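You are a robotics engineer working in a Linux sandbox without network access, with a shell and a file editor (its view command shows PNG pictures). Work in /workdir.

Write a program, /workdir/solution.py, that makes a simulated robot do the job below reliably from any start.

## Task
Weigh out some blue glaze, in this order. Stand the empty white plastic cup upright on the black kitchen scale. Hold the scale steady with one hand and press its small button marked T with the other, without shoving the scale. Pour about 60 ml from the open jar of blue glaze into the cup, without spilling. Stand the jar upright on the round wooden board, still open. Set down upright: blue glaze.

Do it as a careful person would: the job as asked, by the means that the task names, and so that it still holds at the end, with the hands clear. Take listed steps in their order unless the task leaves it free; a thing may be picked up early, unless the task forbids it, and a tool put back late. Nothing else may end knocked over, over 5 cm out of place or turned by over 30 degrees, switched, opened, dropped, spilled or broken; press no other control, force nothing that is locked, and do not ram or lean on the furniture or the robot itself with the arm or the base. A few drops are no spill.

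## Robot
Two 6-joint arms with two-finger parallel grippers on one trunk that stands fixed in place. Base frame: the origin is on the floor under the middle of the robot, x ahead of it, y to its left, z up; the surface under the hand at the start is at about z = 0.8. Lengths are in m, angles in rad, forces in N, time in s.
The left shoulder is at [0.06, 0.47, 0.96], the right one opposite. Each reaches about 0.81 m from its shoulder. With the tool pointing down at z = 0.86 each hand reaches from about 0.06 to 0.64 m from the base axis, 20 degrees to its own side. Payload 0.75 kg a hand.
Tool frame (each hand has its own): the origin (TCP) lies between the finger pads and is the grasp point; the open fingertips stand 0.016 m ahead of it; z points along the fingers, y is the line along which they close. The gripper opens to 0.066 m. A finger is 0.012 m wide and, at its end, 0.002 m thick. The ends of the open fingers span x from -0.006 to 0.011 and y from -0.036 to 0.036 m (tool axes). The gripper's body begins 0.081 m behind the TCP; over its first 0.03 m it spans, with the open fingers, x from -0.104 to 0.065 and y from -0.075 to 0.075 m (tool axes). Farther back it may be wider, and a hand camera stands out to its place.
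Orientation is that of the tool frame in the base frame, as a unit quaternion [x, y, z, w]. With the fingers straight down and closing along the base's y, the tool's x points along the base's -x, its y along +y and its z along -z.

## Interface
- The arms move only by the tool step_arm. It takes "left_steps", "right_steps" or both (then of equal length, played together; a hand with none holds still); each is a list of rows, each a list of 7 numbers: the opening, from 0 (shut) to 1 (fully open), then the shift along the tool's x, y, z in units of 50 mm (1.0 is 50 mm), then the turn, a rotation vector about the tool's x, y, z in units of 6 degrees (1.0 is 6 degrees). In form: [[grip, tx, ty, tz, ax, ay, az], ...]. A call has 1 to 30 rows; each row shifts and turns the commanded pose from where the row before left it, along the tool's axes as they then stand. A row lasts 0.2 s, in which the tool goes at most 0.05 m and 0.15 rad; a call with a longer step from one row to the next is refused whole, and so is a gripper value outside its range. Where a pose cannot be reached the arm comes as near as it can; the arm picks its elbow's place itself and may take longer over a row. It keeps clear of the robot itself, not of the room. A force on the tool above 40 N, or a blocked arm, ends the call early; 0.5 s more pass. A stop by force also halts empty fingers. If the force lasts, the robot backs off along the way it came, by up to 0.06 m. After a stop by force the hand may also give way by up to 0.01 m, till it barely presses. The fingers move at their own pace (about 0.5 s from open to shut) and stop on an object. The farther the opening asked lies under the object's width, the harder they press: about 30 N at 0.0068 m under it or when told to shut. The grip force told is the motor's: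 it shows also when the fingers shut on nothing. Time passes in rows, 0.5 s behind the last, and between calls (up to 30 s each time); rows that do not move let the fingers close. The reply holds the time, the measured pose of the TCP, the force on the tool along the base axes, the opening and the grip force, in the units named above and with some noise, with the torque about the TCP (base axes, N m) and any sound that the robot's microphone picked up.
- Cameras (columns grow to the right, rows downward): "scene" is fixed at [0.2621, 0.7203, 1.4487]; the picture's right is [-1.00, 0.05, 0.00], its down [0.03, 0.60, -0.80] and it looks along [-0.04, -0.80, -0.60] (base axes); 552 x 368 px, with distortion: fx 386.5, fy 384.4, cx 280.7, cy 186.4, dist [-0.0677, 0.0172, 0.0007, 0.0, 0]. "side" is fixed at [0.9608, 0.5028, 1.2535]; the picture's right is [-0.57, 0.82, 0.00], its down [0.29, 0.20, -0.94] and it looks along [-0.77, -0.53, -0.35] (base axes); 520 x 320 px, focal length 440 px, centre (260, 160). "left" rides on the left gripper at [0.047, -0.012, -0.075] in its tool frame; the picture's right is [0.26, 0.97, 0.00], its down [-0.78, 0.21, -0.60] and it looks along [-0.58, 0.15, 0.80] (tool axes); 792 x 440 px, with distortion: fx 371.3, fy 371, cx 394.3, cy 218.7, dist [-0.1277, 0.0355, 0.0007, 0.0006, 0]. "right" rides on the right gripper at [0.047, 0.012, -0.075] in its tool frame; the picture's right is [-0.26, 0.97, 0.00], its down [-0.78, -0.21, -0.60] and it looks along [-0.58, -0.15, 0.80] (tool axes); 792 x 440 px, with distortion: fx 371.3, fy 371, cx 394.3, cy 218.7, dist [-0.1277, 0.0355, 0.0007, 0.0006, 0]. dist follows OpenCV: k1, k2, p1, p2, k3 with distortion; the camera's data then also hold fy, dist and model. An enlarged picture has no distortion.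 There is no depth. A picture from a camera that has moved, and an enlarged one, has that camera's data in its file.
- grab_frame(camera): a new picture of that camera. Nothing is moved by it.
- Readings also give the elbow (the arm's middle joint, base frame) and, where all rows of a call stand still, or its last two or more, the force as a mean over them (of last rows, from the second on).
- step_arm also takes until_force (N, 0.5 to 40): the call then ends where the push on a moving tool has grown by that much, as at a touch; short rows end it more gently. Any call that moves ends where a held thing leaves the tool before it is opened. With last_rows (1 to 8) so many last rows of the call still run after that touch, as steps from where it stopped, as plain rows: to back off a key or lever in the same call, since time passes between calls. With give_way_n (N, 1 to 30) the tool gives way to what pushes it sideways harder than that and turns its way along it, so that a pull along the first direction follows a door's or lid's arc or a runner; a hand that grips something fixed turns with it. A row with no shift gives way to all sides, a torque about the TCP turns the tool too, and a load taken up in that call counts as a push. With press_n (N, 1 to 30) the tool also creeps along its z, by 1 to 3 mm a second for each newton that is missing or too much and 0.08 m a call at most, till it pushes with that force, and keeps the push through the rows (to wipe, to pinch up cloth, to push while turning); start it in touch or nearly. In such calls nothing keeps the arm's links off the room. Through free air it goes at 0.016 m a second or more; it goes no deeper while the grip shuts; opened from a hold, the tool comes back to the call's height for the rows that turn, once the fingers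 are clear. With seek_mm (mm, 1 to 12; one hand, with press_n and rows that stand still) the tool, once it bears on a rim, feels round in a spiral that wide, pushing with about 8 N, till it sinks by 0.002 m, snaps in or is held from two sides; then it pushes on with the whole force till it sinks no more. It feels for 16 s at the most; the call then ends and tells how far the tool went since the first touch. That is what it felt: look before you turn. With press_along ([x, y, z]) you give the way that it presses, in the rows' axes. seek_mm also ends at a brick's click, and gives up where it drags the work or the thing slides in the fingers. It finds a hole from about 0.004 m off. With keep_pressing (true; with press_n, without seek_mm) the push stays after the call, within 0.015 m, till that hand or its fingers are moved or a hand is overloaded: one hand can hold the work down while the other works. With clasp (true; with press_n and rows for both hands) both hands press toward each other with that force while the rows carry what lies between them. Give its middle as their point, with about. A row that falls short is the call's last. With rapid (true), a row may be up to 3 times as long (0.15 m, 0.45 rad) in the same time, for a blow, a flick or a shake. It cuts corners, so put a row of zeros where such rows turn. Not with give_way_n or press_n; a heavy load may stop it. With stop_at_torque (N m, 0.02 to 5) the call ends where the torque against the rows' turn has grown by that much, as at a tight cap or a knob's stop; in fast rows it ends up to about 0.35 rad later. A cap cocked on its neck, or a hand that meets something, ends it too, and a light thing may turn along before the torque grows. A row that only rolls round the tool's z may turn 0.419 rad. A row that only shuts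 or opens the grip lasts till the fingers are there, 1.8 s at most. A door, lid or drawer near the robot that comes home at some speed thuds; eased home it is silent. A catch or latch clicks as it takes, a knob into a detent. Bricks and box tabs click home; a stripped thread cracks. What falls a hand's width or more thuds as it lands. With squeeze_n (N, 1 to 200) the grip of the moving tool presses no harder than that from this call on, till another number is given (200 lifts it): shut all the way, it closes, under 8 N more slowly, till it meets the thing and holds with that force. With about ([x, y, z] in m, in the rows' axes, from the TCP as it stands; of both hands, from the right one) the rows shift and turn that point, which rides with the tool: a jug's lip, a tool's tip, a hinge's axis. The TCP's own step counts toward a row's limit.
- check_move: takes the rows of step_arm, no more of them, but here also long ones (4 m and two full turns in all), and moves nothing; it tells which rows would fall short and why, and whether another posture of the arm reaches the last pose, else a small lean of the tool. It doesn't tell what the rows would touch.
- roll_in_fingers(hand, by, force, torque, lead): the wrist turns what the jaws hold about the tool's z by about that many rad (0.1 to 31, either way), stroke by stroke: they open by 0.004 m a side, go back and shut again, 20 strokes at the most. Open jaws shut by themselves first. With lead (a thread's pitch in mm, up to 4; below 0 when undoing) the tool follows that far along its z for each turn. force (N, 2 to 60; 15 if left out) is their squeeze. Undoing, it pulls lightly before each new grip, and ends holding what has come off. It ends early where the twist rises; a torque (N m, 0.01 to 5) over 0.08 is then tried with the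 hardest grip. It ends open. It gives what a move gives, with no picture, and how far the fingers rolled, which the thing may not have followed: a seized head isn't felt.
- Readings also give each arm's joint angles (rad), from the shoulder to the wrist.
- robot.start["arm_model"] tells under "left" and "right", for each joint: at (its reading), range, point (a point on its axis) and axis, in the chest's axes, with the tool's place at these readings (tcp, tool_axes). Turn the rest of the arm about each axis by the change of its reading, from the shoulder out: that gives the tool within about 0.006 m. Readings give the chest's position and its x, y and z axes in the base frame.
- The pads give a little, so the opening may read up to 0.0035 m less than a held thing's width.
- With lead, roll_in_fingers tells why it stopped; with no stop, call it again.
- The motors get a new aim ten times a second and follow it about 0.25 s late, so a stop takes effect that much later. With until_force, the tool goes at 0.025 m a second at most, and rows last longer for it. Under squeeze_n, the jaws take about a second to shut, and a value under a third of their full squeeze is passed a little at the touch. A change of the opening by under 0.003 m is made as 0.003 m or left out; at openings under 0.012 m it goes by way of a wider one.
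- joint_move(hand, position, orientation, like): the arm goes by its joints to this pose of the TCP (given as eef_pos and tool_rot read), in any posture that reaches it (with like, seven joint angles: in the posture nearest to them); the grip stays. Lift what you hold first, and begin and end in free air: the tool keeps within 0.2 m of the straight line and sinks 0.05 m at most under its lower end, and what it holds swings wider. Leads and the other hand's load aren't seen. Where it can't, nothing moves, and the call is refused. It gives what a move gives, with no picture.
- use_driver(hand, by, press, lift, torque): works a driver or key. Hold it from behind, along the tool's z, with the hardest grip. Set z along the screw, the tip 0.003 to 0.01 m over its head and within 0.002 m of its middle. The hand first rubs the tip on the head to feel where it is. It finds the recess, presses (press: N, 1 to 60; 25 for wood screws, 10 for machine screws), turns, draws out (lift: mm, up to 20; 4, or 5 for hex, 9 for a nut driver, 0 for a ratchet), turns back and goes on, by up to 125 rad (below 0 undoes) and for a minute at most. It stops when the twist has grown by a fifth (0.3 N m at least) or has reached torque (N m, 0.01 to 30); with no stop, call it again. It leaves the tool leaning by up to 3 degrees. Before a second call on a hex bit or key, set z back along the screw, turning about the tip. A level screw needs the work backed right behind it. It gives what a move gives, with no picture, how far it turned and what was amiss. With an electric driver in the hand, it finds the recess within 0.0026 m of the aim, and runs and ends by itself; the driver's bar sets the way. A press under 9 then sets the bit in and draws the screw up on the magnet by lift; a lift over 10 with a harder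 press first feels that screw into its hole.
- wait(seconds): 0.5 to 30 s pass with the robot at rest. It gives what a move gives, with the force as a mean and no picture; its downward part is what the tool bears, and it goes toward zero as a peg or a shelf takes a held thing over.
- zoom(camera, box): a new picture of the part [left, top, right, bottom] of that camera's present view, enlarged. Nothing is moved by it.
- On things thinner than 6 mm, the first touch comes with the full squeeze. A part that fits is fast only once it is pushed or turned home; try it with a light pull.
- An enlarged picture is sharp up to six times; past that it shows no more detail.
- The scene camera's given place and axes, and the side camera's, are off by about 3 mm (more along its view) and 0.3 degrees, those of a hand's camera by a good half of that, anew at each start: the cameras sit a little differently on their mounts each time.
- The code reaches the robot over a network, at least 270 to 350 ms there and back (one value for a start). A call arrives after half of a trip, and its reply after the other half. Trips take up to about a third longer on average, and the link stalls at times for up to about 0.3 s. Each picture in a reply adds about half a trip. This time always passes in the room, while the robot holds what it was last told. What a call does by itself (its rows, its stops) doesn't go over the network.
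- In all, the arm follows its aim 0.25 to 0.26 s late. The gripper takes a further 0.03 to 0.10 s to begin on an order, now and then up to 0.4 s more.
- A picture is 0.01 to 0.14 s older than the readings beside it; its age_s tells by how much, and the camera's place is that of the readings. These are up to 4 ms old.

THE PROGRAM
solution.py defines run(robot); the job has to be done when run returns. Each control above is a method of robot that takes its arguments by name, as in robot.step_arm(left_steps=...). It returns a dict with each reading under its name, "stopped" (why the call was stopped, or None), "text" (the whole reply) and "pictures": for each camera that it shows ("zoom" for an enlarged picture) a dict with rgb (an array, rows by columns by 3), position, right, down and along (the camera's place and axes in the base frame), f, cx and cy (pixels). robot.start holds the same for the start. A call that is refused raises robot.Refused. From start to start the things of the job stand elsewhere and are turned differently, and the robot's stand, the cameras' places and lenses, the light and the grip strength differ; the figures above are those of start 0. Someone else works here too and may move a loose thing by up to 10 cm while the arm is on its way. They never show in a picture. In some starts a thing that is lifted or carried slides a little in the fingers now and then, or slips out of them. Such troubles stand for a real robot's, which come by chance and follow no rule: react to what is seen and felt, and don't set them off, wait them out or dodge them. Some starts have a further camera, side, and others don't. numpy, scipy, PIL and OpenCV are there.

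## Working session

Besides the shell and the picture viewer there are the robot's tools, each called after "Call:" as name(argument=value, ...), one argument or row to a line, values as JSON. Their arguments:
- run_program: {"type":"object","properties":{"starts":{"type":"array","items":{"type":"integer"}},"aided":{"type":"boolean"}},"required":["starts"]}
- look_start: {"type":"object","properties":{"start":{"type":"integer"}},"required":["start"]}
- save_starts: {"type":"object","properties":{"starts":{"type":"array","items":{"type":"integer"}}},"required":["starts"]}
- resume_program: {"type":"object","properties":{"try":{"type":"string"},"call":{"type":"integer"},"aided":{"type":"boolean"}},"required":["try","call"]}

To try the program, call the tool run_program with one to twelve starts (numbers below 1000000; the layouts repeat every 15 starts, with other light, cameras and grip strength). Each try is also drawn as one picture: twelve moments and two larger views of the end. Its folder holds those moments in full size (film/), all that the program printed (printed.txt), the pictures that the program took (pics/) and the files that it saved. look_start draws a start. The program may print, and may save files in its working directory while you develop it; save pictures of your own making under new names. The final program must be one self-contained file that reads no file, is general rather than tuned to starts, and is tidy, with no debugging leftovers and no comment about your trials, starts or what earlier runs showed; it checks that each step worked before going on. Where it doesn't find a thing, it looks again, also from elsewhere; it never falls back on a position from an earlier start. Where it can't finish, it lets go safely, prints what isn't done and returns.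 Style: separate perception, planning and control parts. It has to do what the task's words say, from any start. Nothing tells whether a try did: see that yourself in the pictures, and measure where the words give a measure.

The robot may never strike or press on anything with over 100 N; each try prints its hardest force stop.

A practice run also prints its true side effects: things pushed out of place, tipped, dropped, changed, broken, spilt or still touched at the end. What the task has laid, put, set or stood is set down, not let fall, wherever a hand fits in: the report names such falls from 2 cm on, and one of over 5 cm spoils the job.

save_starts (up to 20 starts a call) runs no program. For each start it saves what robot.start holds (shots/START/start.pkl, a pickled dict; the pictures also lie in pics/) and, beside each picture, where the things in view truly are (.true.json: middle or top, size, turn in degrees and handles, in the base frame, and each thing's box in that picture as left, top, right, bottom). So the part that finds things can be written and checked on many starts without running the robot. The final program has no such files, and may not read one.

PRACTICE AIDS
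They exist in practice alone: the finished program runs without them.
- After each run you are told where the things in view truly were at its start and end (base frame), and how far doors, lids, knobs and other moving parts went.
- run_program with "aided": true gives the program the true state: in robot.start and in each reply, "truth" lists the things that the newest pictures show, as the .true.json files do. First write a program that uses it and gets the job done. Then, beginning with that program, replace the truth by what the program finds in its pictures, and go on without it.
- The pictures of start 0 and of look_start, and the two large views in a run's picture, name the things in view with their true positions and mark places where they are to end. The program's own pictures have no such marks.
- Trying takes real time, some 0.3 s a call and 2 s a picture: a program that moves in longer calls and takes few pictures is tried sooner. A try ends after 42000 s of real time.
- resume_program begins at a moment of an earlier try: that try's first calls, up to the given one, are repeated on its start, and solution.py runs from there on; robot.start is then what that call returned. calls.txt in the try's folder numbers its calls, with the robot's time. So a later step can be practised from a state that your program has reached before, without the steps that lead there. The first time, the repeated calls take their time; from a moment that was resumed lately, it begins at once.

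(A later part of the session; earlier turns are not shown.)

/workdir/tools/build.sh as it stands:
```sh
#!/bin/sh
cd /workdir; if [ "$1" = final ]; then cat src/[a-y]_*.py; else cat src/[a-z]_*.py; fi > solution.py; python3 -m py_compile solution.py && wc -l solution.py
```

Call:
run_program(
  starts=[1005,20116,3002,41283,504,61730,7071,88222,9158,123459,2710,654326],
  aided=false,
)

```text
start 1005: the program ran to its end; ended at 377 s after 195 calls; force stops 0; side effects: none; picture: runs/024_start1005/film.png
truly, at the start (base frame, m): mixing cup middle [0.329, 0.288, 0.838], turned 23.0 degrees; scale pan top [0.366, -0.018, 0.818], turned 91.0 degrees; scale middle [0.384, -0.018, 0.809], turned 91.0 degrees; scale tare button middle [0.469, 0.039, 0.819], slid to -0.0 (shut 0.0, open 0.002); blue glaze jar middle [0.428, -0.179, 0.841], turned -179.0 degrees; wooden bat middle [0.359, -0.376, 0.804], turned -176.0 degrees; large ball of soft clay middle [0.6, 0.06, 0.834]; wooden rib middle [0.58, 0.222, 0.803], turned -20.0 degrees
truly, at the end (base frame, m): mixing cup middle [0.364, -0.02, 0.856], turned -48.0 degrees; scale pan top [0.366, -0.018, 0.818], turned 91.0 degrees; scale middle [0.384, -0.018, 0.809], turned 91.0 degrees; scale tare button middle [0.469, 0.039, 0.819], slid to -0.0 (shut 0.0, open 0.002); blue glaze jar middle [0.358, -0.377, 0.849], turned 92.0 degrees; wooden bat middle [0.359, -0.376, 0.804], turned -176.0 degrees; blue glaze jar lid middle [0.35, -0.56, 0.807], turned -90.0 degrees; rolling pin middle [0.535, -0.34, 0.828], turned -90.0 degrees; cordless drill middle [0.608, 0.399, 0.893], turned 10.0 degrees; water bowl middle [0.37, 0.68, 0.831], turned -90.0 degrees; drill trigger middle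 [0.637, 0.404, 0.915], slid to -0.0 (shut 0.0, open 0.008); wheel speed dial middle [0.52, 0.622, 0.854], turned to 0.0 degrees (shut 0.0, open 240.0); drill clutch ring middle [0.663, 0.408, 0.958], turned to 320.4 degrees (shut 0.0, open 320.0)
truly, parts that move: scale tare button slides from 0 (shut) to 2 (open) mm: -0 at the start, -0 to 1 on the way, -0 at the end; drill trigger slides from 0 (shut) to 8 (open) mm: -0 at the start, -0 to -0 on the way, -0 at the end; drill clutch ring turns from 0 (shut) to 320 (open) degrees: 320.4 at the start, 320.4 to 320.4 on the way, 320.4 at the end; drill chuck with its bit turns from 0 (shut) to 90 (open) degrees: 0 at the start, 0 to 0 on the way, 0 at the end; wheel speed dial turns from 0 (shut) to 240 (open) degrees: 0 at the start, 0 to 0 on the way, 0 at the end; drill direction selector slides from -4 (shut) to 4 (open) mm: 4 at the start, 4 to 4 on the way, 4 at the end
Done: the scale shows 59 g of glaze.

start 20116: the program ran to its end; ended at 366 s after 193 calls; force stops 0; side effects: none; picture: runs/024_start20116/film.png
truly, at the start (base frame, m): mixing cup middle [0.306, 0.221, 0.838], turned -114.0 degrees; scale pan top [0.333, -0.006, 0.818], turned 87.0 degrees; scale middle [0.351, -0.007, 0.809], turned 87.0 degrees; scale tare button middle [0.44, 0.043, 0.819], slid to -0.0 (shut 0.0, open 0.002); blue glaze jar middle [0.408, -0.151, 0.841], turned 179.0 degrees; wooden bat middle [0.375, -0.326, 0.804], turned 89.0 degrees; large ball of soft clay middle [0.6, 0.06, 0.834]; wooden rib middle [0.58, 0.223, 0.803], turned -20.0 degrees; rolling pin middle [0.535, -0.34, 0.828], turned -90.0 degrees; small ball of soft clay middle [0.61, -0.055, 0.831]; clay board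 middle [0.605, 0.0, 0.806], turned -88.0 degrees
truly, at the end (base frame, m): mixing cup middle [0.332, -0.005, 0.856], turned -163.0 degrees; scale pan top [0.333, -0.006, 0.818], turned 87.0 degrees; scale middle [0.351, -0.007, 0.809], turned 87.0 degrees; scale tare button middle [0.44, 0.043, 0.819], slid to -0.0 (shut 0.0, open 0.002); blue glaze jar middle [0.375, -0.325, 0.849], turned 140.0 degrees; wooden bat middle [0.375, -0.326, 0.804], turned 89.0 degrees; blue glaze jar lid middle [0.35, -0.56, 0.807], turned -90.0 degrees; rolling pin middle [0.535, -0.34, 0.828], turned -90.0 degrees; cordless drill middle [0.608, 0.399, 0.893], turned 10.0 degrees; water bowl middle [0.37, 0.68, 0.831], turned -90.0 degrees; drill trigger middle [0.637, 0.404, 0.915], slid to -0.0 (shut 0.0, open 0.008); wheel speed dial middle [0.52, 0.622, 0.854], turned to 0.0 degrees (shut 0.0, open 240.0)
truly, parts that move: scale tare button slides from 0 (shut) to 2 (open) mm: -0 at the start, -0 to 1.8 on the way, -0 at the end; drill trigger slides from 0 (shut) to 8 (open) mm: -0 at the start, -0 to -0 on the way, -0 at the end; drill clutch ring turns from 0 (shut) to 320 (open) degrees: 320.4 at the start, 320.4 to 320.4 on the way, 320.4 at the end; wheel speed dial turns from 0 (shut) to 240 (open) degrees: 0 at the start, 0 to 0 on the way, 0 at the end; drill direction selector slides from -4 (shut) to 4 (open) mm: 4 at the start, 4 to 4 on the way, 4 at the end
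Done: the scale shows 60 g of glaze.

start 3002: the program ran to its end; ended at 350 s after 189 calls; force stops 0; side effects: none; picture: runs/024_start3002/film.png
truly, at the start (base frame, m): mixing cup middle [0.297, 0.18, 0.838], turned -114.0 degrees; scale pan top [0.391, -0.032, 0.818], turned -91.0 degrees; scale middle [0.373, -0.032, 0.809], turned -91.0 degrees; scale tare button middle [0.286, -0.085, 0.819], slid to -0.0 (shut 0.0, open 0.002); blue glaze jar middle [0.304, -0.183, 0.841], turned 85.0 degrees; wooden bat middle [0.375, -0.36, 0.804], turned -90.0 degrees; rolling pin middle [0.535, -0.34, 0.828], turned -90.0 degrees; large ball of soft clay middle [0.6, 0.06, 0.834]; wooden rib middle [0.58, 0.222, 0.803], turned -20.0 degrees; small ball of soft clay middle [0.61, -0.055, 0.831]; clay board middle [0.605, 0.0, 0.806], turned -88.0 degrees
truly, at the end (base frame, m): mixing cup middle [0.39, -0.034, 0.856], turned -175.0 degrees; scale pan top [0.391, -0.032, 0.818], turned -91.0 degrees; scale middle [0.373, -0.032, 0.809], turned -91.0 degrees; scale tare button middle [0.286, -0.085, 0.819], slid to -0.0 (shut 0.0, open 0.002); blue glaze jar middle [0.376, -0.364, 0.849], turned 31.0 degrees; wooden bat middle [0.375, -0.36, 0.804], turned -90.0 degrees; blue glaze jar lid middle [0.35, -0.56, 0.807], turned -90.0 degrees; rolling pin middle [0.535, -0.34, 0.828], turned -90.0 degrees; drill direction selector middle [0.618, 0.404, 0.932], slid to 0.004 (shut -0.004, open 0.004); cordless drill middle [0.608, 0.399, 0.893], turned 10.0 degrees; water bowl middle [0.37, 0.68, 0.831], turned -90.0 degrees; drill trigger middle [0.637, 0.404, 0.915], slid to -0.0 (shut 0.0, open 0.008); drill clutch ring middle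 [0.663, 0.408, 0.958], turned to 320.4 degrees (shut 0.0, open 320.0)
truly, parts that move: scale tare button slides from 0 (shut) to 2 (open) mm: -0 at the start, -0 to 1.5 on the way, -0 at the end; drill direction selector slides from -4 (shut) to 4 (open) mm: 4 at the start, 4 to 4 on the way, 4 at the end; drill trigger slides from 0 (shut) to 8 (open) mm: -0 at the start, -0 to -0 on the way, -0 at the end; drill clutch ring turns from 0 (shut) to 320 (open) degrees: 320.4 at the start, 320.4 to 320.4 on the way, 320.4 at the end; drill chuck with its bit turns from 0 (shut) to 90 (open) degrees: 0 at the start, 0 to 0 on the way, 0 at the end; wheel speed dial turns from 0 (shut) to 240 (open) degrees: 0 at the start, 0 to 0 on the way, 0 at the end
Done: the scale shows 59 g of glaze.

start 41283: the program ran to its end; ended at 362 s after 202 calls; force stops 0; side effects: none; picture: runs/024_start41283/film.png
truly, at the start (base frame, m): mixing cup middle [0.367, 0.182, 0.838], turned 111.0 degrees; scale pan top [0.34, 0.002, 0.818], turned -74.0 degrees; scale middle [0.323, -0.003, 0.809], turned -74.0 degrees; scale tare button middle [0.255, -0.08, 0.819], slid to -0.0 (shut 0.0, open 0.002); blue glaze jar middle [0.374, -0.186, 0.841], turned -94.0 degrees; wooden bat middle [0.325, -0.36, 0.804], turned -90.0 degrees; rolling pin middle [0.485, -0.34, 0.828], turned -90.0 degrees; small ball of soft clay middle [0.56, -0.055, 0.831]; large ball of soft clay middle [0.55, 0.06, 0.834]; wooden rib middle [0.53, 0.222, 0.803], turned -20.0 degrees; clay board middle [0.555, 0.0, 0.806], turned -88.0 degrees; cut-out clay disc middle [0.58, -0.33, 0.809], turned -90.0 degrees; cut-out clay disc middle [0.6, -0.31, 0.809], turned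 -90.0 degrees; scrap dish middle [0.6, -0.33, 0.818], turned -90.0 degrees; cut-out clay disc middle [0.6, -0.35, 0.809], turned -90.0 degrees; cut-out clay disc middle [0.62, -0.33, 0.809], turned -90.0 degrees
truly, at the end (base frame, m): mixing cup middle [0.34, 0.001, 0.856], turned 71.0 degrees; scale pan top [0.34, 0.002, 0.818], turned -74.0 degrees; scale middle [0.323, -0.003, 0.809], turned -74.0 degrees; scale tare button middle [0.255, -0.08, 0.819], slid to -0.0 (shut 0.0, open 0.002); blue glaze jar middle [0.327, -0.36, 0.849], turned -44.0 degrees; wooden bat middle [0.325, -0.36, 0.804], turned -90.0 degrees; blue glaze jar lid middle [0.3, -0.56, 0.807], turned -90.0 degrees; rolling pin middle [0.485, -0.34, 0.828], turned -90.0 degrees; cordless drill middle [0.558, 0.399, 0.893], turned 10.0 degrees; drill trigger middle [0.587, 0.404, 0.915], slid to -0.0 (shut 0.0, open 0.008); drill clutch ring middle [0.613, 0.408, 0.958], turned to 320.4 degrees (shut 0.0, open 320.0); water bowl middle [0.32, 0.68, 0.831], turned -90.0 degrees; wooden rib middle [0.53, 0.222, 0.803], turned -20.0 degrees; drill chuck with its bit middle [0.65, 0.415, 0.958], turned to 0.0 degrees (shut 0.0, open 90.0); cut-out clay disc middle [0.58, -0.33, 0.809], turned -90.0 degrees; bisque test tile middle [0.47, -0.62, 0.804], turned -90.0 degrees
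truly, parts that move: scale tare button slides from 0 (shut) to 2 (open) mm: -0 at the start, -0 to 1.2 on the way, -0 at the end; drill trigger slides from 0 (shut) to 8 (open) mm: -0 at the start, -0 to -0 on the way, -0 at the end; drill clutch ring turns from 0 (shut) to 320 (open) degrees: 320.4 at the start, 320.4 to 320.4 on the way, 320.4 at the end; drill chuck with its bit turns from 0 (shut) to 90 (open) degrees: 0 at the start, 0 to 0 on the way, 0 at the end; wheel speed dial turns from 0 (shut) to 240 (open) degrees: 0 at the start, 0 to 0 on the way, 0 at the end; drill direction selector slides from -4 (shut) to 4 (open) mm: 4 at the start, 4 to 4 on the way, 4 at the end
Done: the scale shows 59 g of glaze.

start 504: the program ran to its end; ended at 353 s after 188 calls; force stops 0; side effects: none; picture: runs/024_start504/film.png
truly, at the start (base frame, m): mixing cup middle [0.305, 0.233, 0.838], turned -141.0 degrees; scale pan top [0.358, 0.05, 0.818], turned -90.0 degrees; scale middle [0.34, 0.05, 0.809], turned -90.0 degrees; scale tare button middle [0.254, -0.005, 0.819], slid to -0.0 (shut 0.0, open 0.002); blue glaze jar middle [0.241, -0.123, 0.841], turned 116.0 degrees; wooden bat middle [0.325, -0.31, 0.804], turned -90.0 degrees; rolling pin middle [0.485, -0.29, 0.828], turned -90.0 degrees; small ball of soft clay middle [0.56, -0.005, 0.831]; large ball of soft clay middle [0.55, 0.11, 0.834]; clay board middle [0.555, 0.05, 0.806], turned -88.0 degrees; wooden rib middle [0.53, 0.272, 0.803], turned -20.0 degrees; cut-out clay disc middle [0.58, -0.28, 0.809], turned -90.0 degrees
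truly, at the end (base frame, m): mixing cup middle [0.356, 0.05, 0.856], turned -125.0 degrees; scale pan top [0.358, 0.05, 0.818], turned -90.0 degrees; scale middle [0.34, 0.05, 0.809], turned -90.0 degrees; scale tare button middle [0.254, -0.005, 0.819], slid to -0.0 (shut 0.0, open 0.002); blue glaze jar middle [0.323, -0.307, 0.849], turned 48.0 degrees; wooden bat middle [0.325, -0.31, 0.804], turned -90.0 degrees; blue glaze jar lid middle [0.3, -0.51, 0.807], turned -90.0 degrees; rolling pin middle [0.485, -0.29, 0.828], turned -90.0 degrees; cordless drill middle [0.558, 0.449, 0.893], turned 10.0 degrees; drill trigger middle [0.587, 0.454, 0.915], slid to -0.0 (shut 0.0, open 0.008); drill clutch ring middle [0.613, 0.458, 0.958], turned to 320.4 degrees (shut 0.0, open 320.0); wooden rib middle [0.53, 0.272, 0.803], turned -20.0 degrees; bisque test tile middle [0.47, -0.57, 0.804], turned -90.0 degrees; drill chuck with its bit middle [0.65, 0.465, 0.958], turned to 0.0 degrees (shut 0.0, open 90.0); cut-out clay disc middle [0.58, -0.28, 0.809], turned -90.0 degrees; wheel speed dial middle [0.47, 0.672, 0.854], turned to 0.0 degrees (shut 0.0, open 240.0)
truly, parts that move: scale tare button slides from 0 (shut) to 2 (open) mm: -0 at the start, -0 to 1.5 on the way, -0 at the end; drill trigger slides from 0 (shut) to 8 (open) mm: -0 at the start, -0 to -0 on the way, -0 at the end; drill clutch ring turns from 0 (shut) to 320 (open) degrees: 320.4 at the start, 320.4 to 320.4 on the way, 320.4 at the end; drill chuck with its bit turns from 0 (shut) to 90 (open) degrees: 0 at the start, 0 to 0 on the way, 0 at the end; drill direction selector slides from -4 (shut) to 4 (open) mm: 4 at the start, 4 to 4 on the way, 4 at the end; wheel speed dial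 turns from 0 (shut) to 240 (open) degrees: 0 at the start, 0 to 0 on the way, 0 at the end
Done: the scale shows 59 g of glaze.

start 61730: the program ran to its end; ended at 522 s after 322 calls; force stops 4, the hardest at 52 N; side effects: none; picture: runs/024_start61730/film.png
truly, at the start (base frame, m): mixing cup middle [0.288, 0.227, 0.838], turned 9.0 degrees; scale pan top [0.33, 0.018, 0.818], turned 66.0 degrees; scale middle [0.346, 0.011, 0.809], turned 66.0 degrees; scale tare button middle [0.447, 0.027, 0.819], slid to -0.0 (shut 0.0, open 0.002); blue glaze jar middle [0.438, -0.181, 0.841], turned 72.0 degrees; wooden bat middle [0.359, -0.38, 0.804], turned -83.0 degrees; large ball of soft clay middle [0.6, 0.06, 0.834]; rolling pin middle [0.535, -0.34, 0.828], turned -90.0 degrees; small ball of soft clay middle [0.61, -0.055, 0.831]; wooden rib middle [0.58, 0.223, 0.803], turned -20.0 degrees; clay board middle [0.605, 0.0, 0.806], turned -88.0 degrees
truly, at the end (base frame, m): mixing cup middle [0.329, 0.02, 0.856], turned -37.0 degrees; scale pan top [0.329, 0.019, 0.818], turned 66.0 degrees; scale middle [0.346, 0.012, 0.809], turned 66.0 degrees; scale tare button middle [0.447, 0.028, 0.819], slid to -0.0 (shut 0.0, open 0.002); blue glaze jar middle [0.358, -0.378, 0.849], turned 82.0 degrees; wooden bat middle [0.359, -0.38, 0.804], turned -83.0 degrees; blue glaze jar lid middle [0.35, -0.56, 0.807], turned -90.0 degrees; rolling pin middle [0.535, -0.34, 0.828], turned -90.0 degrees; cordless drill middle [0.608, 0.399, 0.893], turned 10.0 degrees; water bowl middle [0.37, 0.68, 0.831], turned -90.0 degrees; drill trigger middle [0.637, 0.404, 0.915], slid to -0.0 (shut 0.0, open 0.008); wheel speed dial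 middle [0.52, 0.622, 0.854], turned to 0.0 degrees (shut 0.0, open 240.0); drill clutch ring middle [0.663, 0.409, 0.958], turned to 320.4 degrees (shut 0.0, open 320.0)
truly, parts that move: scale tare button slides from 0 (shut) to 2 (open) mm: -0 at the start, -0 to 1.4 on the way, -0 at the end; drill trigger slides from 0 (shut) to 8 (open) mm: -0 at the start, -0 to -0 on the way, -0 at the end; drill clutch ring turns from 0 (shut) to 320 (open) degrees: 320.4 at the start, 320.4 to 320.4 on the way, 320.4 at the end; drill chuck with its bit turns from 0 (shut) to 90 (open) degrees: 0 at the start, 0 to 0 on the way, 0 at the end; wheel speed dial turns from 0 (shut) to 240 (open) degrees: 0 at the start, 0 to 0 on the way, 0 at the end; drill direction selector slides from -4 (shut) to 4 (open) mm: 4 at the start, 4 to 4 on the way, 4 at the end
Setback: the left arm fell short (stopped in row 3 (left hand): the force on the tool passed its limit at 40 N (the readings are from after the stop); the commanded pose is now the measured one).
Setback: the left arm fell short (stopped in row 3 (left hand): the force on the tool passed its limit at 40 N (the readings are from after the stop); the commanded pose is now the measured one).
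Setback: the left arm fell short (stopped in row 3 (left hand): the force on the tool passed its limit at 40 N (the readings are from after the stop); the commanded pose is now the measured one).
Setback: the right arm fell short (stopped in row 8 (right hand): the held thing left the tool; the commanded pose is now the measured one).
Setback: the right arm fell short (stopped in row 1 (right hand): the force on the tool passed its limit at 52 N (the readings are from after the stop); the commanded pose is now the measured one).
Done: the scale shows 61 g of glaze.

start 7071: the program ran to its end; ended at 386 s after 210 calls; force stops 0; side effects: none; picture: runs/024_start7071/film.png
truly, at the start (base frame, m): mixing cup middle [0.325, 0.232, 0.838], turned -90.0 degrees; scale pan top [0.352, 0.015, 0.818], turned -91.0 degrees; scale middle [0.334, 0.015, 0.809], turned -91.0 degrees; scale tare button middle [0.247, -0.039, 0.819], slid to -0.0 (shut 0.0, open 0.002); blue glaze jar middle [0.253, -0.143, 0.841], turned 33.0 degrees; wooden bat middle [0.326, -0.389, 0.804], turned 2.0 degrees; large ball of soft clay middle [0.55, 0.06, 0.834]; small ball of soft clay middle [0.56, -0.055, 0.831]; wooden rib middle [0.53, 0.222, 0.803], turned -20.0 degrees; clay board middle [0.555, 0.0, 0.806], turned -88.0 degrees; rolling pin middle [0.485, -0.34, 0.828], turned -90.0 degrees
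truly, at the end (base frame, m): mixing cup middle [0.354, 0.014, 0.856], turned -77.0 degrees; scale pan top [0.352, 0.015, 0.818], turned -91.0 degrees; scale middle [0.334, 0.015, 0.809], turned -91.0 degrees; scale tare button middle [0.247, -0.039, 0.819], slid to -0.0 (shut 0.0, open 0.002); blue glaze jar middle [0.328, -0.386, 0.849], turned 76.0 degrees; wooden bat middle [0.326, -0.389, 0.804], turned 2.0 degrees; blue glaze jar lid middle [0.3, -0.56, 0.807], turned -90.0 degrees; rolling pin middle [0.485, -0.34, 0.828], turned -90.0 degrees; cordless drill middle [0.558, 0.399, 0.893], turned 10.0 degrees; drill trigger middle [0.587, 0.404, 0.915], slid to -0.0 (shut 0.0, open 0.008); drill clutch ring middle [0.613, 0.408, 0.958], turned to 320.4 degrees (shut 0.0, open 320.0); water bowl middle [0.32, 0.68, 0.831], turned -90.0 degrees; wooden rib middle [0.53, 0.222, 0.803], turned -20.0 degrees; drill chuck with its bit middle [0.65, 0.415, 0.958], turned to 0.0 degrees (shut 0.0, open 90.0); cut-out clay disc middle [0.58, -0.33, 0.809], turned -90.0 degrees; bisque test tile middle [0.47, -0.62, 0.804], turned -90.0 degrees
truly, parts that move: scale tare button slides from 0 (shut) to 2 (open) mm: -0 at the start, -0 to 0.9 on the way, -0 at the end; drill trigger slides from 0 (shut) to 8 (open) mm: -0 at the start, -0 to -0 on the way, -0 at the end; drill clutch ring turns from 0 (shut) to 320 (open) degrees: 320.4 at the start, 320.4 to 320.4 on the way, 320.4 at the end; drill chuck with its bit turns from 0 (shut) to 90 (open) degrees: 0 at the start, 0 to 0 on the way, 0 at the end; drill direction selector slides from -4 (shut) to 4 (open) mm: 4 at the start, 4 to 4 on the way, 4 at the end; wheel speed dial turns from 0 (shut) to 240 (open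) degrees: 0 at the start, 0 to 0 on the way, 0 at the end
Done: the scale shows 59 g of glaze.

start 88222: the program ran to its end; ended at 379 s after 212 calls; force stops 0; side effects: none; picture: runs/024_start88222/film.png
truly, at the start (base frame, m): mixing cup middle [0.279, 0.168, 0.838], turned -167.0 degrees; scale pan top [0.333, 0.004, 0.818], turned -98.0 degrees; scale middle [0.315, 0.006, 0.809], turned -98.0 degrees; scale tare button middle [0.223, -0.037, 0.819], slid to -0.0 (shut 0.0, open 0.002); blue glaze jar middle [0.389, -0.171, 0.841], turned -25.0 degrees; wooden bat middle [0.323, -0.376, 0.804], turned 90.0 degrees; large ball of soft clay middle [0.55, 0.06, 0.834]; wooden rib middle [0.53, 0.222, 0.803], turned -20.0 degrees; small ball of soft clay middle [0.56, -0.055, 0.831]; rolling pin middle [0.485, -0.34, 0.828], turned -90.0 degrees; clay board middle [0.555, 0.0, 0.806], turned -88.0 degrees
truly, at the end (base frame, m): mixing cup middle [0.337, 0.005, 0.856], turned 156.0 degrees; scale pan top [0.333, 0.004, 0.818], turned -98.0 degrees; scale middle [0.315, 0.006, 0.809], turned -98.0 degrees; scale tare button middle [0.223, -0.037, 0.819], slid to -0.0 (shut 0.0, open 0.002); blue glaze jar middle [0.325, -0.376, 0.849], turned -74.0 degrees; wooden bat middle [0.323, -0.376, 0.804], turned 90.0 degrees; blue glaze jar lid middle [0.3, -0.56, 0.807], turned -90.0 degrees; rolling pin middle [0.485, -0.34, 0.828], turned -90.0 degrees; cordless drill middle [0.558, 0.399, 0.893], turned 10.0 degrees; drill trigger middle [0.587, 0.404, 0.915], slid to -0.0 (shut 0.0, open 0.008); drill clutch ring middle [0.613, 0.408, 0.958], turned to 320.4 degrees (shut 0.0, open 320.0); wheel speed dial middle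 [0.47, 0.622, 0.854], turned to 0.0 degrees (shut 0.0, open 240.0); water bowl middle [0.32, 0.68, 0.831], turned -90.0 degrees; wooden rib middle [0.53, 0.222, 0.803], turned -20.0 degrees; drill chuck with its bit middle [0.65, 0.415, 0.958], turned to 0.0 degrees (shut 0.0, open 90.0); cut-out clay disc middle [0.58, -0.33, 0.809], turned -90.0 degrees
truly, parts that move: scale tare button slides from 0 (shut) to 2 (open) mm: -0 at the start, -0 to 1.6 on the way, -0 at the end; drill trigger slides from 0 (shut) to 8 (open) mm: -0 at the start, -0 to -0 on the way, -0 at the end; drill clutch ring turns from 0 (shut) to 320 (open) degrees: 320.4 at the start, 320.4 to 320.4 on the way, 320.4 at the end; drill chuck with its bit turns from 0 (shut) to 90 (open) degrees: 0 at the start, 0 to 0 on the way, 0 at the end; wheel speed dial turns from 0 (shut) to 240 (open) degrees: 0 at the start, 0 to 0 on the way, 0 at the end; drill direction selector slides from -4 (shut) to 4 (open) mm: 4 at the start, 4 to 4 on the way, 4 at the end
Done: the scale shows 59 g of glaze.

start 9158: the program ran to its end; ended at 352 s after 196 calls; force stops 0; side effects: none; picture: runs/024_start9158/film.png
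truly, at the start (base frame, m): mixing cup middle [0.326, 0.206, 0.838], turned -89.0 degrees; scale pan top [0.287, -0.025, 0.818], turned 177.0 degrees; scale middle [0.288, -0.007, 0.809], turned 177.0 degrees; scale tare button middle [0.237, 0.081, 0.819], slid to -0.0 (shut 0.0, open 0.002); blue glaze jar middle [0.388, -0.212, 0.841], turned -30.0 degrees; wooden bat middle [0.325, -0.41, 0.804], turned -90.0 degrees; small ball of soft clay middle [0.56, -0.105, 0.831]; wooden rib middle [0.53, 0.172, 0.803], turned -20.0 degrees; large ball of soft clay middle [0.55, 0.01, 0.834]; rolling pin middle [0.485, -0.39, 0.828], turned -90.0 degrees; drill direction selector middle [0.568, 0.354, 0.932], slid to 0.004 (shut -0.004, open 0.004); clay board middle [0.555, -0.05, 0.806], turned -88.0 degrees; cordless drill middle [0.558, 0.349, 0.893], turned 10.0 degrees; drill trigger middle [0.587, 0.354, 0.915], slid to -0.0 (shut 0.0, open 0.008); drill clutch ring middle [0.613, 0.358, 0.958], turned to 320.4 degrees (shut 0.0, open 320.0)
truly, at the end (base frame, m): mixing cup middle [0.286, -0.025, 0.856], turned -80.0 degrees; scale pan top [0.287, -0.025, 0.818], turned 177.0 degrees; scale middle [0.288, -0.007, 0.809], turned 177.0 degrees; scale tare button middle [0.237, 0.081, 0.819], slid to -0.0 (shut 0.0, open 0.002); blue glaze jar middle [0.323, -0.404, 0.849], turned 12.0 degrees; wooden bat middle [0.325, -0.41, 0.804], turned -90.0 degrees; rolling pin middle [0.485, -0.39, 0.828], turned -90.0 degrees; blue glaze jar lid middle [0.3, -0.61, 0.807], turned -90.0 degrees; cordless drill middle [0.558, 0.349, 0.893], turned 10.0 degrees; water bowl middle [0.32, 0.63, 0.831], turned -90.0 degrees; drill trigger middle [0.587, 0.354, 0.915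], slid to -0.0 (shut 0.0, open 0.008); wheel speed dial middle [0.47, 0.572, 0.854], turned to 0.0 degrees (shut 0.0, open 240.0); drill clutch ring middle [0.613, 0.358, 0.958], turned to 320.4 degrees (shut 0.0, open 320.0); drill chuck with its bit middle [0.65, 0.365, 0.958], turned to 0.0 degrees (shut 0.0, open 90.0); cut-out clay disc middle [0.58, -0.38, 0.809], turned -90.0 degrees; wooden rib middle [0.53, 0.172, 0.803], turned -20.0 degrees
truly, parts that move: scale tare button slides from 0 (shut) to 2 (open) mm: -0 at the start, -0 to 1.7 on the way, -0 at the end; drill direction selector slides from -4 (shut) to 4 (open) mm: 4 at the start, 4 to 4 on the way, 4 at the end; drill trigger slides from 0 (shut) to 8 (open) mm: -0 at the start, -0 to -0 on the way, -0 at the end; drill clutch ring turns from 0 (shut) to 320 (open) degrees: 320.4 at the start, 320.4 to 320.4 on the way, 320.4 at the end; drill chuck with its bit turns from 0 (shut) to 90 (open) degrees: 0 at the start, 0 to 0 on the way, 0 at the end; wheel speed dial turns from 0 (shut) to 240 (open) degrees: 0 at the start, 0 to 0 on the way, 0 at the end
Done: the scale shows 61 g of glaze.

start 123459: the program ran to its end; ended at 405 s after 227 calls; force stops 0; side effects: none; picture: runs/024_start123459/film.png
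truly, at the start (base frame, m): mixing cup middle [0.305, 0.233, 0.838], turned -141.0 degrees; scale pan top [0.358, 0.05, 0.818], turned -90.0 degrees; scale middle [0.34, 0.05, 0.809], turned -90.0 degrees; scale tare button middle [0.254, -0.005, 0.819], slid to -0.0 (shut 0.0, open 0.002); blue glaze jar middle [0.241, -0.123, 0.841], turned 116.0 degrees; wooden bat middle [0.325, -0.31, 0.804], turned -90.0 degrees; large ball of soft clay middle [0.55, 0.11, 0.834]; wooden rib middle [0.53, 0.272, 0.803], turned -20.0 degrees; rolling pin middle [0.485, -0.29, 0.828], turned -90.0 degrees; clay board middle [0.555, 0.05, 0.806], turned -88.0 degrees; small ball of soft clay middle [0.56, -0.005, 0.831]; cordless drill middle [0.558, 0.449, 0.893], turned 10.0 degrees; drill trigger middle [0.587, 0.454, 0.915], slid to -0.0 (shut 0.0, open 0.008); drill clutch ring middle [0.613, 0.458, 0.958], turned to 320.4 degrees (shut 0.0, open 320.0); cut-out clay disc middle [0.58, -0.28, 0.809], turned -90.0 degrees
truly, at the end (base frame, m): mixing cup middle [0.359, 0.048, 0.856], turned -121.0 degrees; scale pan top [0.358, 0.05, 0.818], turned -90.0 degrees; scale middle [0.34, 0.05, 0.809], turned -90.0 degrees; scale tare button middle [0.254, -0.005, 0.819], slid to -0.0 (shut 0.0, open 0.002); blue glaze jar middle [0.246, -0.125, 0.841], turned 106.0 degrees; wooden bat middle [0.325, -0.31, 0.804], turned -90.0 degrees; blue glaze jar lid middle [0.3, -0.51, 0.807], turned -90.0 degrees; rolling pin middle [0.485, -0.29, 0.828], turned -90.0 degrees; cordless drill middle [0.558, 0.449, 0.893], turned 10.0 degrees; drill trigger middle [0.587, 0.454, 0.915], slid to -0.0 (shut 0.0, open 0.008); drill clutch ring middle [0.613, 0.458, 0.958], turned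 to 320.4 degrees (shut 0.0, open 320.0); wooden rib middle [0.53, 0.272, 0.803], turned -20.0 degrees; bisque test tile middle [0.47, -0.57, 0.804], turned -90.0 degrees; drill chuck with its bit middle [0.65, 0.465, 0.958], turned to -0.0 degrees (shut 0.0, open 90.0); cut-out clay disc middle [0.58, -0.28, 0.809], turned -90.0 degrees
truly, parts that move: scale tare button slides from 0 (shut) to 2 (open) mm: -0 at the start, -0 to 1.8 on the way, -0 at the end; drill trigger slides from 0 (shut) to 8 (open) mm: -0 at the start, -0 to -0 on the way, -0 at the end; drill clutch ring turns from 0 (shut) to 320 (open) degrees: 320.4 at the start, 320.4 to 320.4 on the way, 320.4 at the end; drill direction selector slides from -4 (shut) to 4 (open) mm: 4 at the start, 4 to 4 on the way, 4 at the end; drill chuck with its bit turns from 0 (shut) to 90 (open) degrees: 0 at the start, 0 to 0 on the way, -0 at the end; wheel head turns from 0 (shut) to 90 (open) degrees: -0 at the start, -0 to -0 on the way, -0 at the end; wheel speed dial turns from 0 (shut) to 240 (open) degrees: 0 at the start, 0 to 0 on the way, 0 at the end; wheel direction switch slides from 0 (shut) to 12 (open) mm: -0 at the start, -0 to -0 on the way, -0 at the end
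Setback: the left hand's camera does not make out the scale.
Setback: the right arm does not reach that far.
Setback: found no safe way to pour.
Setback: found no safe way to pour.
Setback: found no safe way to pour.
Setback: found no safe way to pour.
Not done (found no safe way to pour): pour the glaze; stand the jar on the board.

start 2710: the program ran to its end; ended at 391 s after 215 calls; force stops 0; side effects: none; picture: runs/024_start2710/film.png
truly, at the start (base frame, m): mixing cup middle [0.342, 0.152, 0.838], turned 54.0 degrees; scale pan top [0.332, -0.063, 0.818], turned -170.0 degrees; scale middle [0.329, -0.045, 0.809], turned -170.0 degrees; scale tare button middle [0.259, 0.03, 0.819], slid to -0.0 (shut 0.0, open 0.002); blue glaze jar middle [0.294, -0.239, 0.841], turned 85.0 degrees; wooden bat middle [0.336, -0.421, 0.804], turned 179.0 degrees; rolling pin middle [0.535, -0.39, 0.828], turned -90.0 degrees; small ball of soft clay middle [0.61, -0.105, 0.831]; large ball of soft clay middle [0.6, 0.01, 0.834]; wooden rib middle [0.58, 0.173, 0.803], turned -20.0 degrees; clay board middle [0.605, -0.05, 0.806], turned -88.0 degrees
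truly, at the end (base frame, m): mixing cup middle [0.332, -0.062, 0.856], turned 79.0 degrees; scale pan top [0.332, -0.063, 0.818], turned -170.0 degrees; scale middle [0.329, -0.045, 0.809], turned -170.0 degrees; scale tare button middle [0.259, 0.03, 0.819], slid to -0.0 (shut 0.0, open 0.002); blue glaze jar middle [0.334, -0.422, 0.849], turned 31.0 degrees; wooden bat middle [0.337, -0.424, 0.804], turned 179.0 degrees; blue glaze jar lid middle [0.35, -0.61, 0.807], turned -90.0 degrees; rolling pin middle [0.535, -0.39, 0.828], turned -90.0 degrees; water bowl middle [0.37, 0.63, 0.831], turned -90.0 degrees; wheel speed dial middle [0.52, 0.572, 0.854], turned to 0.0 degrees (shut 0.0, open 240.0); cordless drill middle [0.608, 0.349, 0.893], turned 10.0 degrees; drill trigger middle [0.637, 0.354, 0.915], slid to -0.0 (shut 0.0, open 0.008); drill clutch ring middle [0.663, 0.359, 0.958], turned to 320.4 degrees (shut 0.0, open 320.0)
truly, parts that move: scale tare button slides from 0 (shut) to 2 (open) mm: -0 at the start, -0 to 0.8 on the way, -0 at the end; drill trigger slides from 0 (shut) to 8 (open) mm: -0 at the start, -0 to -0 on the way, -0 at the end; drill clutch ring turns from 0 (shut) to 320 (open) degrees: 320.4 at the start, 320.4 to 320.4 on the way, 320.4 at the end; drill chuck with its bit turns from 0 (shut) to 90 (open) degrees: 0 at the start, 0 to 0 on the way, 0 at the end; wheel speed dial turns from 0 (shut) to 240 (open) degrees: 0 at the start, 0 to 0 on the way, 0 at the end
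Setback: the right arm fell short (stopped in row 11 (right hand): the held thing left the tool; the commanded pose is now the measured one).
Done: the scale shows 61 g of glaze.

start 654326: the program ran to its end; ended at 347 s after 195 calls; force stops 0; side effects: none; picture: runs/024_start654326/film.png
truly, at the start (base frame, m): mixing cup middle [0.362, 0.224, 0.838], turned -32.0 degrees; scale pan top [0.376, -0.005, 0.818], turned -84.0 degrees; scale middle [0.358, -0.007, 0.809], turned -84.0 degrees; scale tare button middle [0.279, -0.071, 0.819], slid to -0.0 (shut 0.0, open 0.002); blue glaze jar middle [0.437, -0.178, 0.841], turned -52.0 degrees; wooden bat middle [0.367, -0.385, 0.804], turned 86.0 degrees; large ball of soft clay middle [0.6, 0.06, 0.834]; clay board middle [0.605, 0.0, 0.806], turned -88.0 degrees; small ball of soft clay middle [0.61, -0.055, 0.831]; rolling pin middle [0.535, -0.34, 0.828], turned -90.0 degrees; wooden rib middle [0.58, 0.222, 0.803], turned -20.0 degrees
truly, at the end (base frame, m): mixing cup middle [0.377, -0.006, 0.856], turned -6.0 degrees; scale pan top [0.376, -0.005, 0.818], turned -84.0 degrees; scale middle [0.358, -0.007, 0.809], turned -84.0 degrees; scale tare button middle [0.279, -0.071, 0.819], slid to -0.0 (shut 0.0, open 0.002); blue glaze jar middle [0.368, -0.386, 0.849], turned -118.0 degrees; wooden bat middle [0.367, -0.385, 0.804], turned 86.0 degrees; blue glaze jar lid middle [0.35, -0.56, 0.807], turned -90.0 degrees; rolling pin middle [0.535, -0.34, 0.828], turned -90.0 degrees; cordless drill middle [0.608, 0.399, 0.893], turned 10.0 degrees; water bowl middle [0.37, 0.68, 0.831], turned -90.0 degrees; drill trigger middle [0.637, 0.404, 0.915], slid to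 -0.0 (shut 0.0, open 0.008); drill clutch ring middle [0.663, 0.408, 0.958], turned to 320.4 degrees (shut 0.0, open 320.0)
truly, parts that move: scale tare button slides from 0 (shut) to 2 (open) mm: -0 at the start, -0 to 1 on the way, -0 at the end; drill trigger slides from 0 (shut) to 8 (open) mm: -0 at the start, -0 to -0 on the way, -0 at the end; drill clutch ring turns from 0 (shut) to 320 (open) degrees: 320.4 at the start, 320.4 to 320.4 on the way, 320.4 at the end; drill chuck with its bit turns from 0 (shut) to 90 (open) degrees: 0 at the start, 0 to 0 on the way, 0 at the end; drill direction selector slides from -4 (shut) to 4 (open) mm: 4 at the start, 4 to 4 on the way, 4 at the end
Done: the scale shows 61 g of glaze.
```

```bash
cd /workdir && cp solution.py /tmp/solution_024.py && cp -r src /tmp/src_024 && ls runs/024_start123459 && ls runs/024_start123459/pics | wc -l && head -c 900 runs/024_start123459/calls.txt && cat runs/024_start123459/printed.txt | cut -c1-200
```

```text
calls.txt
film
film.png
pics
printed.txt
solution.py
226
1 0.2 s grab_frame
2 6.3 s zoom
3 6.8 s grab_frame
4 8.0 s zoom
5 8.6 s grab_frame
6 11.2 s zoom
7 11.8 s grab_frame
8 15.3 s zoom
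9 19.0 s step_arm
10 25.0 s step_arm
11 25.4 s grab_frame
12 26.6 s zoom
13 29.1 s step_arm
14 29.4 s grab_frame
15 30.5 s zoom
16 36.5 s step_arm
17 42.2 s step_arm
18 42.5 s grab_frame
19 43.7 s zoom
20 46.4 s step_arm
21 46.8 s grab_frame
22 48.0 s zoom
23 51.2 s step_arm
24 51.5 s grab_frame
25 52.8 s zoom
26 58.2 s step_arm
27 63.3 s step_arm
28 63.6 s grab_frame
29 64.7 s zoom
30 68.2 s step_arm
31 68.6 s grab_frame
32 69.7 s zoom
33 70.3 s grab_frame
34 75.8 s zoom
35 76.4 s zoom
36 76.9 s grab_frame
37 78.0 s zoom
38 78.6 s grab_frame
39 81.1 s zoom
40 81.7 s grab_frame
41 85.2 s zoom
42 92.1 s step_arm
43 92.5 s grab_frame
44 99.8 s step_arm
45 105.9 s step_arm
46 106.2 s grab_frame
47 109.9 s step_arm
48 110.3 s grab_frame
49 116.0 s step_arm
50 120Setback: the left hand's camera does not make out the scale.
Setback: the right arm does not reach that far.
Setback: found no safe way to pour.
Setback: found no safe way to pour.
Setback: found no safe way to pour.
Setback: found no safe way to pour.
Not done (found no safe way to pour): pour the glaze; stand the jar on the board.
```

View /workdir/runs/024_start123459/film.png

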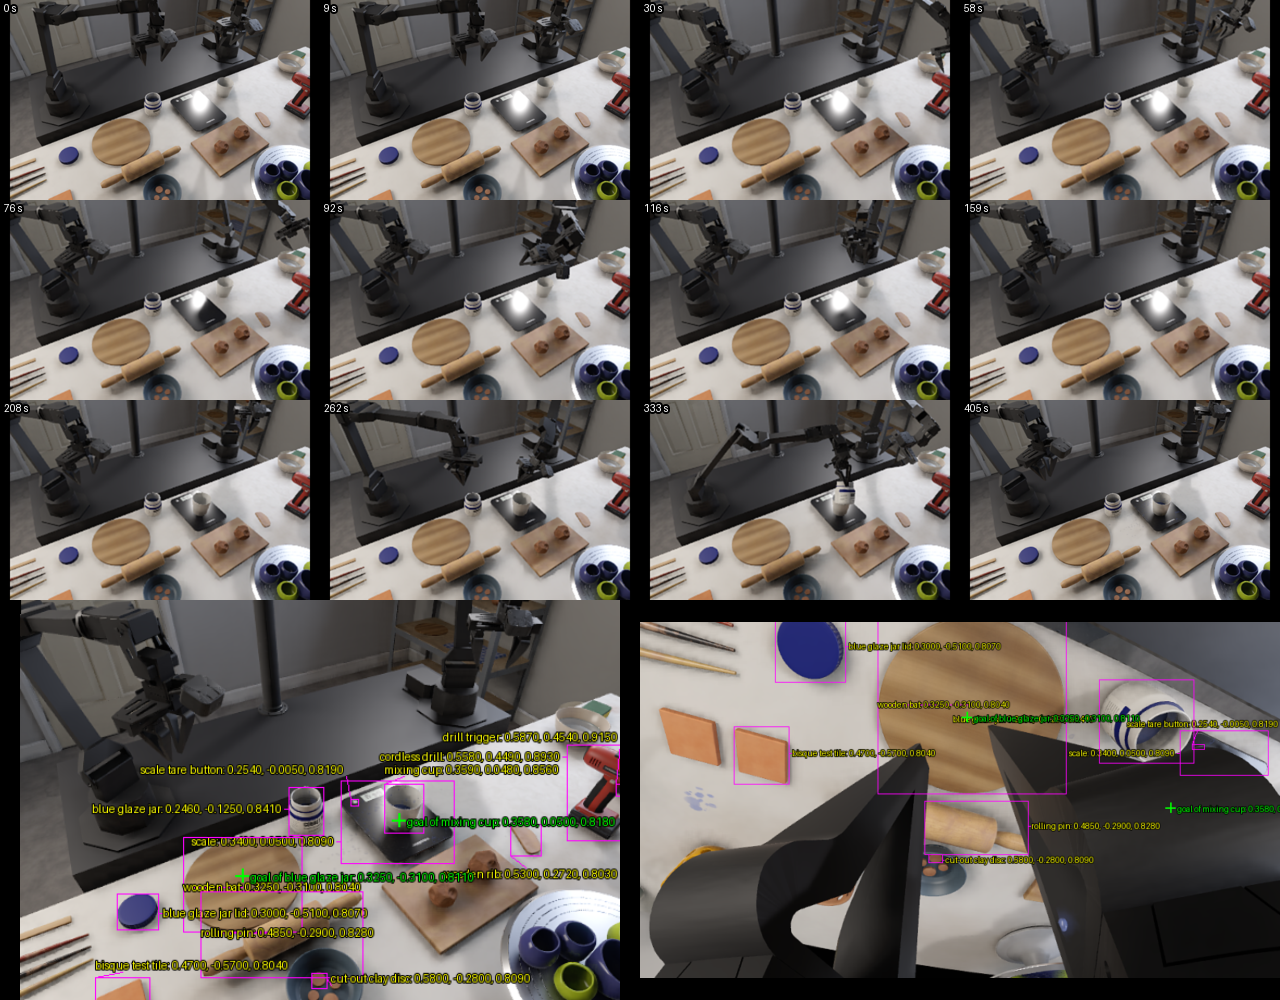

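```bash
cd /workdir && tools/build.sh
```

```text
1740 solution.py
```

Call:
run_program(
  starts=[123459,61730,2710],
  aided=true,
)

```text
start 123459: the program ran to its end; ended at 408 s after 222 calls; force stops 0; side effects: none; picture: runs/025_start123459/film.png
truly, at the start (base frame, m): mixing cup middle [0.305, 0.233, 0.838], turned -141.0 degrees; scale pan top [0.358, 0.05, 0.818], turned -90.0 degrees; scale middle [0.34, 0.05, 0.809], turned -90.0 degrees; scale tare button middle [0.254, -0.005, 0.819], slid to -0.0 (shut 0.0, open 0.002); blue glaze jar middle [0.241, -0.123, 0.841], turned 116.0 degrees; wooden bat middle [0.325, -0.31, 0.804], turned -90.0 degrees; large ball of soft clay middle [0.55, 0.11, 0.834]; wooden rib middle [0.53, 0.272, 0.803], turned -20.0 degrees; rolling pin middle [0.485, -0.29, 0.828], turned -90.0 degrees; clay board middle [0.555, 0.05, 0.806], turned -88.0 degrees; small ball of soft clay middle [0.56, -0.005, 0.831]; cordless drill middle [0.558, 0.449, 0.893], turned 10.0 degrees; drill trigger middle [0.587, 0.454, 0.915], slid to -0.0 (shut 0.0, open 0.008); drill clutch ring middle [0.613, 0.458, 0.958], turned to 320.4 degrees (shut 0.0, open 320.0); cut-out clay disc middle [0.58, -0.28, 0.809], turned -90.0 degrees
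truly, at the end (base frame, m): mixing cup middle [0.359, 0.05, 0.856], turned -125.0 degrees; scale pan top [0.358, 0.05, 0.818], turned -90.0 degrees; scale middle [0.34, 0.05, 0.809], turned -90.0 degrees; scale tare button middle [0.254, -0.005, 0.819], slid to -0.0 (shut 0.0, open 0.002); blue glaze jar middle [0.325, -0.31, 0.849], turned 52.0 degrees; wooden bat middle [0.325, -0.31, 0.804], turned -90.0 degrees; blue glaze jar lid middle [0.3, -0.51, 0.807], turned -90.0 degrees; rolling pin middle [0.485, -0.29, 0.828], turned -90.0 degrees; cordless drill middle [0.558, 0.449, 0.893], turned 10.0 degrees; drill trigger middle [0.587, 0.454, 0.915], slid to -0.0 (shut 0.0, open 0.008); drill clutch ring middle [0.613, 0.458, 0.958], turned to 320.4 degrees (shut 0.0, open 320.0); wooden rib middle [0.53, 0.272, 0.803], turned -20.0 degrees; bisque test tile middle [0.47, -0.57, 0.804], turned -90.0 degrees; drill chuck with its bit middle [0.65, 0.465, 0.958], turned to -0.0 degrees (shut 0.0, open 90.0); cut-out clay disc middle [0.58, -0.28, 0.809], turned -90.0 degrees; stirring stick middle [0.25, -0.71, 0.802], turned -92.0 degrees
truly, parts that move: scale tare button slides from 0 (shut) to 2 (open) mm: -0 at the start, -0 to 1.5 on the way, -0 at the end; drill trigger slides from 0 (shut) to 8 (open) mm: -0 at the start, -0 to -0 on the way, -0 at the end; drill clutch ring turns from 0 (shut) to 320 (open) degrees: 320.4 at the start, 320.4 to 320.4 on the way, 320.4 at the end; drill direction selector slides from -4 (shut) to 4 (open) mm: 4 at the start, 4 to 4 on the way, 4 at the end; drill chuck with its bit turns from 0 (shut) to 90 (open) degrees: 0 at the start, 0 to 0 on the way, -0 at the end; wheel head turns from 0 (shut) to 90 (open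) degrees: -0 at the start, -0 to -0 on the way, -0 at the end; wheel speed dial turns from 0 (shut) to 240 (open) degrees: 0 at the start, 0 to 0 on the way, 0 at the end; wheel direction switch slides from 0 (shut) to 12 (open) mm: -0 at the start, -0 to -0 on the way, -0 at the end
Setback: the left hand's camera does not make out the scale.
Done: the scale shows 58 g of glaze.

start 61730: the program ran to its end; ended at 361 s after 201 calls; force stops 0; side effects: none; picture: runs/025_start61730/film.png
truly, at the start (base frame, m): mixing cup middle [0.288, 0.227, 0.838], turned 9.0 degrees; scale pan top [0.33, 0.018, 0.818], turned 66.0 degrees; scale middle [0.346, 0.011, 0.809], turned 66.0 degrees; scale tare button middle [0.447, 0.027, 0.819], slid to -0.0 (shut 0.0, open 0.002); blue glaze jar middle [0.438, -0.181, 0.841], turned 72.0 degrees; wooden bat middle [0.359, -0.38, 0.804], turned -83.0 degrees; large ball of soft clay middle [0.6, 0.06, 0.834]; rolling pin middle [0.535, -0.34, 0.828], turned -90.0 degrees; small ball of soft clay middle [0.61, -0.055, 0.831]; wooden rib middle [0.58, 0.223, 0.803], turned -20.0 degrees; clay board middle [0.605, 0.0, 0.806], turned -88.0 degrees
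truly, at the end (base frame, m): mixing cup middle [0.33, 0.016, 0.856], turned 31.0 degrees; scale pan top [0.33, 0.018, 0.818], turned 66.0 degrees; scale middle [0.346, 0.011, 0.809], turned 66.0 degrees; scale tare button middle [0.447, 0.027, 0.819], slid to -0.0 (shut 0.0, open 0.002); blue glaze jar middle [0.359, -0.379, 0.849], turned 20.0 degrees; wooden bat middle [0.359, -0.38, 0.804], turned -83.0 degrees; blue glaze jar lid middle [0.35, -0.56, 0.807], turned -90.0 degrees; rolling pin middle [0.535, -0.34, 0.828], turned -90.0 degrees; cordless drill middle [0.608, 0.399, 0.893], turned 10.0 degrees; water bowl middle [0.37, 0.68, 0.831], turned -90.0 degrees; drill trigger middle [0.637, 0.404, 0.915], slid to -0.0 (shut 0.0, open 0.008); wheel speed dial middle [0.52, 0.622, 0.854], turned to 0.0 degrees (shut 0.0, open 240.0); drill clutch ring middle [0.663, 0.409, 0.958], turned to 320.4 degrees (shut 0.0, open 320.0)
truly, parts that move: scale tare button slides from 0 (shut) to 2 (open) mm: -0 at the start, -0 to 1.8 on the way, -0 at the end; drill trigger slides from 0 (shut) to 8 (open) mm: -0 at the start, -0 to -0 on the way, -0 at the end; drill clutch ring turns from 0 (shut) to 320 (open) degrees: 320.4 at the start, 320.4 to 320.4 on the way, 320.4 at the end; drill chuck with its bit turns from 0 (shut) to 90 (open) degrees: 0 at the start, 0 to 0 on the way, 0 at the end; wheel speed dial turns from 0 (shut) to 240 (open) degrees: 0 at the start, 0 to 0 on the way, 0 at the end; drill direction selector slides from -4 (shut) to 4 (open) mm: 4 at the start, 4 to 4 on the way, 4 at the end
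Done: the scale shows 58 g of glaze.

start 2710: the program ran to its end; ended at 332 s after 184 calls; force stops 0; side effects: none; picture: runs/025_start2710/film.png
truly, at the start (base frame, m): mixing cup middle [0.342, 0.152, 0.838], turned 54.0 degrees; scale pan top [0.332, -0.063, 0.818], turned -170.0 degrees; scale middle [0.329, -0.045, 0.809], turned -170.0 degrees; scale tare button middle [0.259, 0.03, 0.819], slid to -0.0 (shut 0.0, open 0.002); blue glaze jar middle [0.294, -0.239, 0.841], turned 85.0 degrees; wooden bat middle [0.336, -0.421, 0.804], turned 179.0 degrees; rolling pin middle [0.535, -0.39, 0.828], turned -90.0 degrees; small ball of soft clay middle [0.61, -0.105, 0.831]; large ball of soft clay middle [0.6, 0.01, 0.834]; wooden rib middle [0.58, 0.173, 0.803], turned -20.0 degrees; clay board middle [0.605, -0.05, 0.806], turned -88.0 degrees
truly, at the end (base frame, m): mixing cup middle [0.329, -0.062, 0.856], turned 78.0 degrees; scale pan top [0.332, -0.063, 0.818], turned -170.0 degrees; scale middle [0.329, -0.045, 0.809], turned -170.0 degrees; scale tare button middle [0.259, 0.03, 0.819], slid to -0.0 (shut 0.0, open 0.002); blue glaze jar middle [0.334, -0.42, 0.849], turned 30.0 degrees; wooden bat middle [0.336, -0.421, 0.804], turned 179.0 degrees; blue glaze jar lid middle [0.35, -0.61, 0.807], turned -90.0 degrees; rolling pin middle [0.535, -0.39, 0.828], turned -90.0 degrees; water bowl middle [0.37, 0.63, 0.831], turned -90.0 degrees; wheel speed dial middle [0.52, 0.572, 0.854], turned to 0.0 degrees (shut 0.0, open 240.0); cordless drill middle [0.608, 0.349, 0.893], turned 10.0 degrees; drill trigger middle [0.637, 0.354, 0.915], slid to -0.0 (shut 0.0, open 0.008); drill clutch ring middle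 [0.663, 0.359, 0.958], turned to 320.4 degrees (shut 0.0, open 320.0)
truly, parts that move: scale tare button slides from 0 (shut) to 2 (open) mm: -0 at the start, -0 to 1.6 on the way, -0 at the end; drill trigger slides from 0 (shut) to 8 (open) mm: -0 at the start, -0 to -0 on the way, -0 at the end; drill clutch ring turns from 0 (shut) to 320 (open) degrees: 320.4 at the start, 320.4 to 320.4 on the way, 320.4 at the end; drill chuck with its bit turns from 0 (shut) to 90 (open) degrees: 0 at the start, 0 to 0 on the way, 0 at the end; wheel speed dial turns from 0 (shut) to 240 (open) degrees: 0 at the start, 0 to 0 on the way, 0 at the end
Done: the scale shows 60 g of glaze.
```

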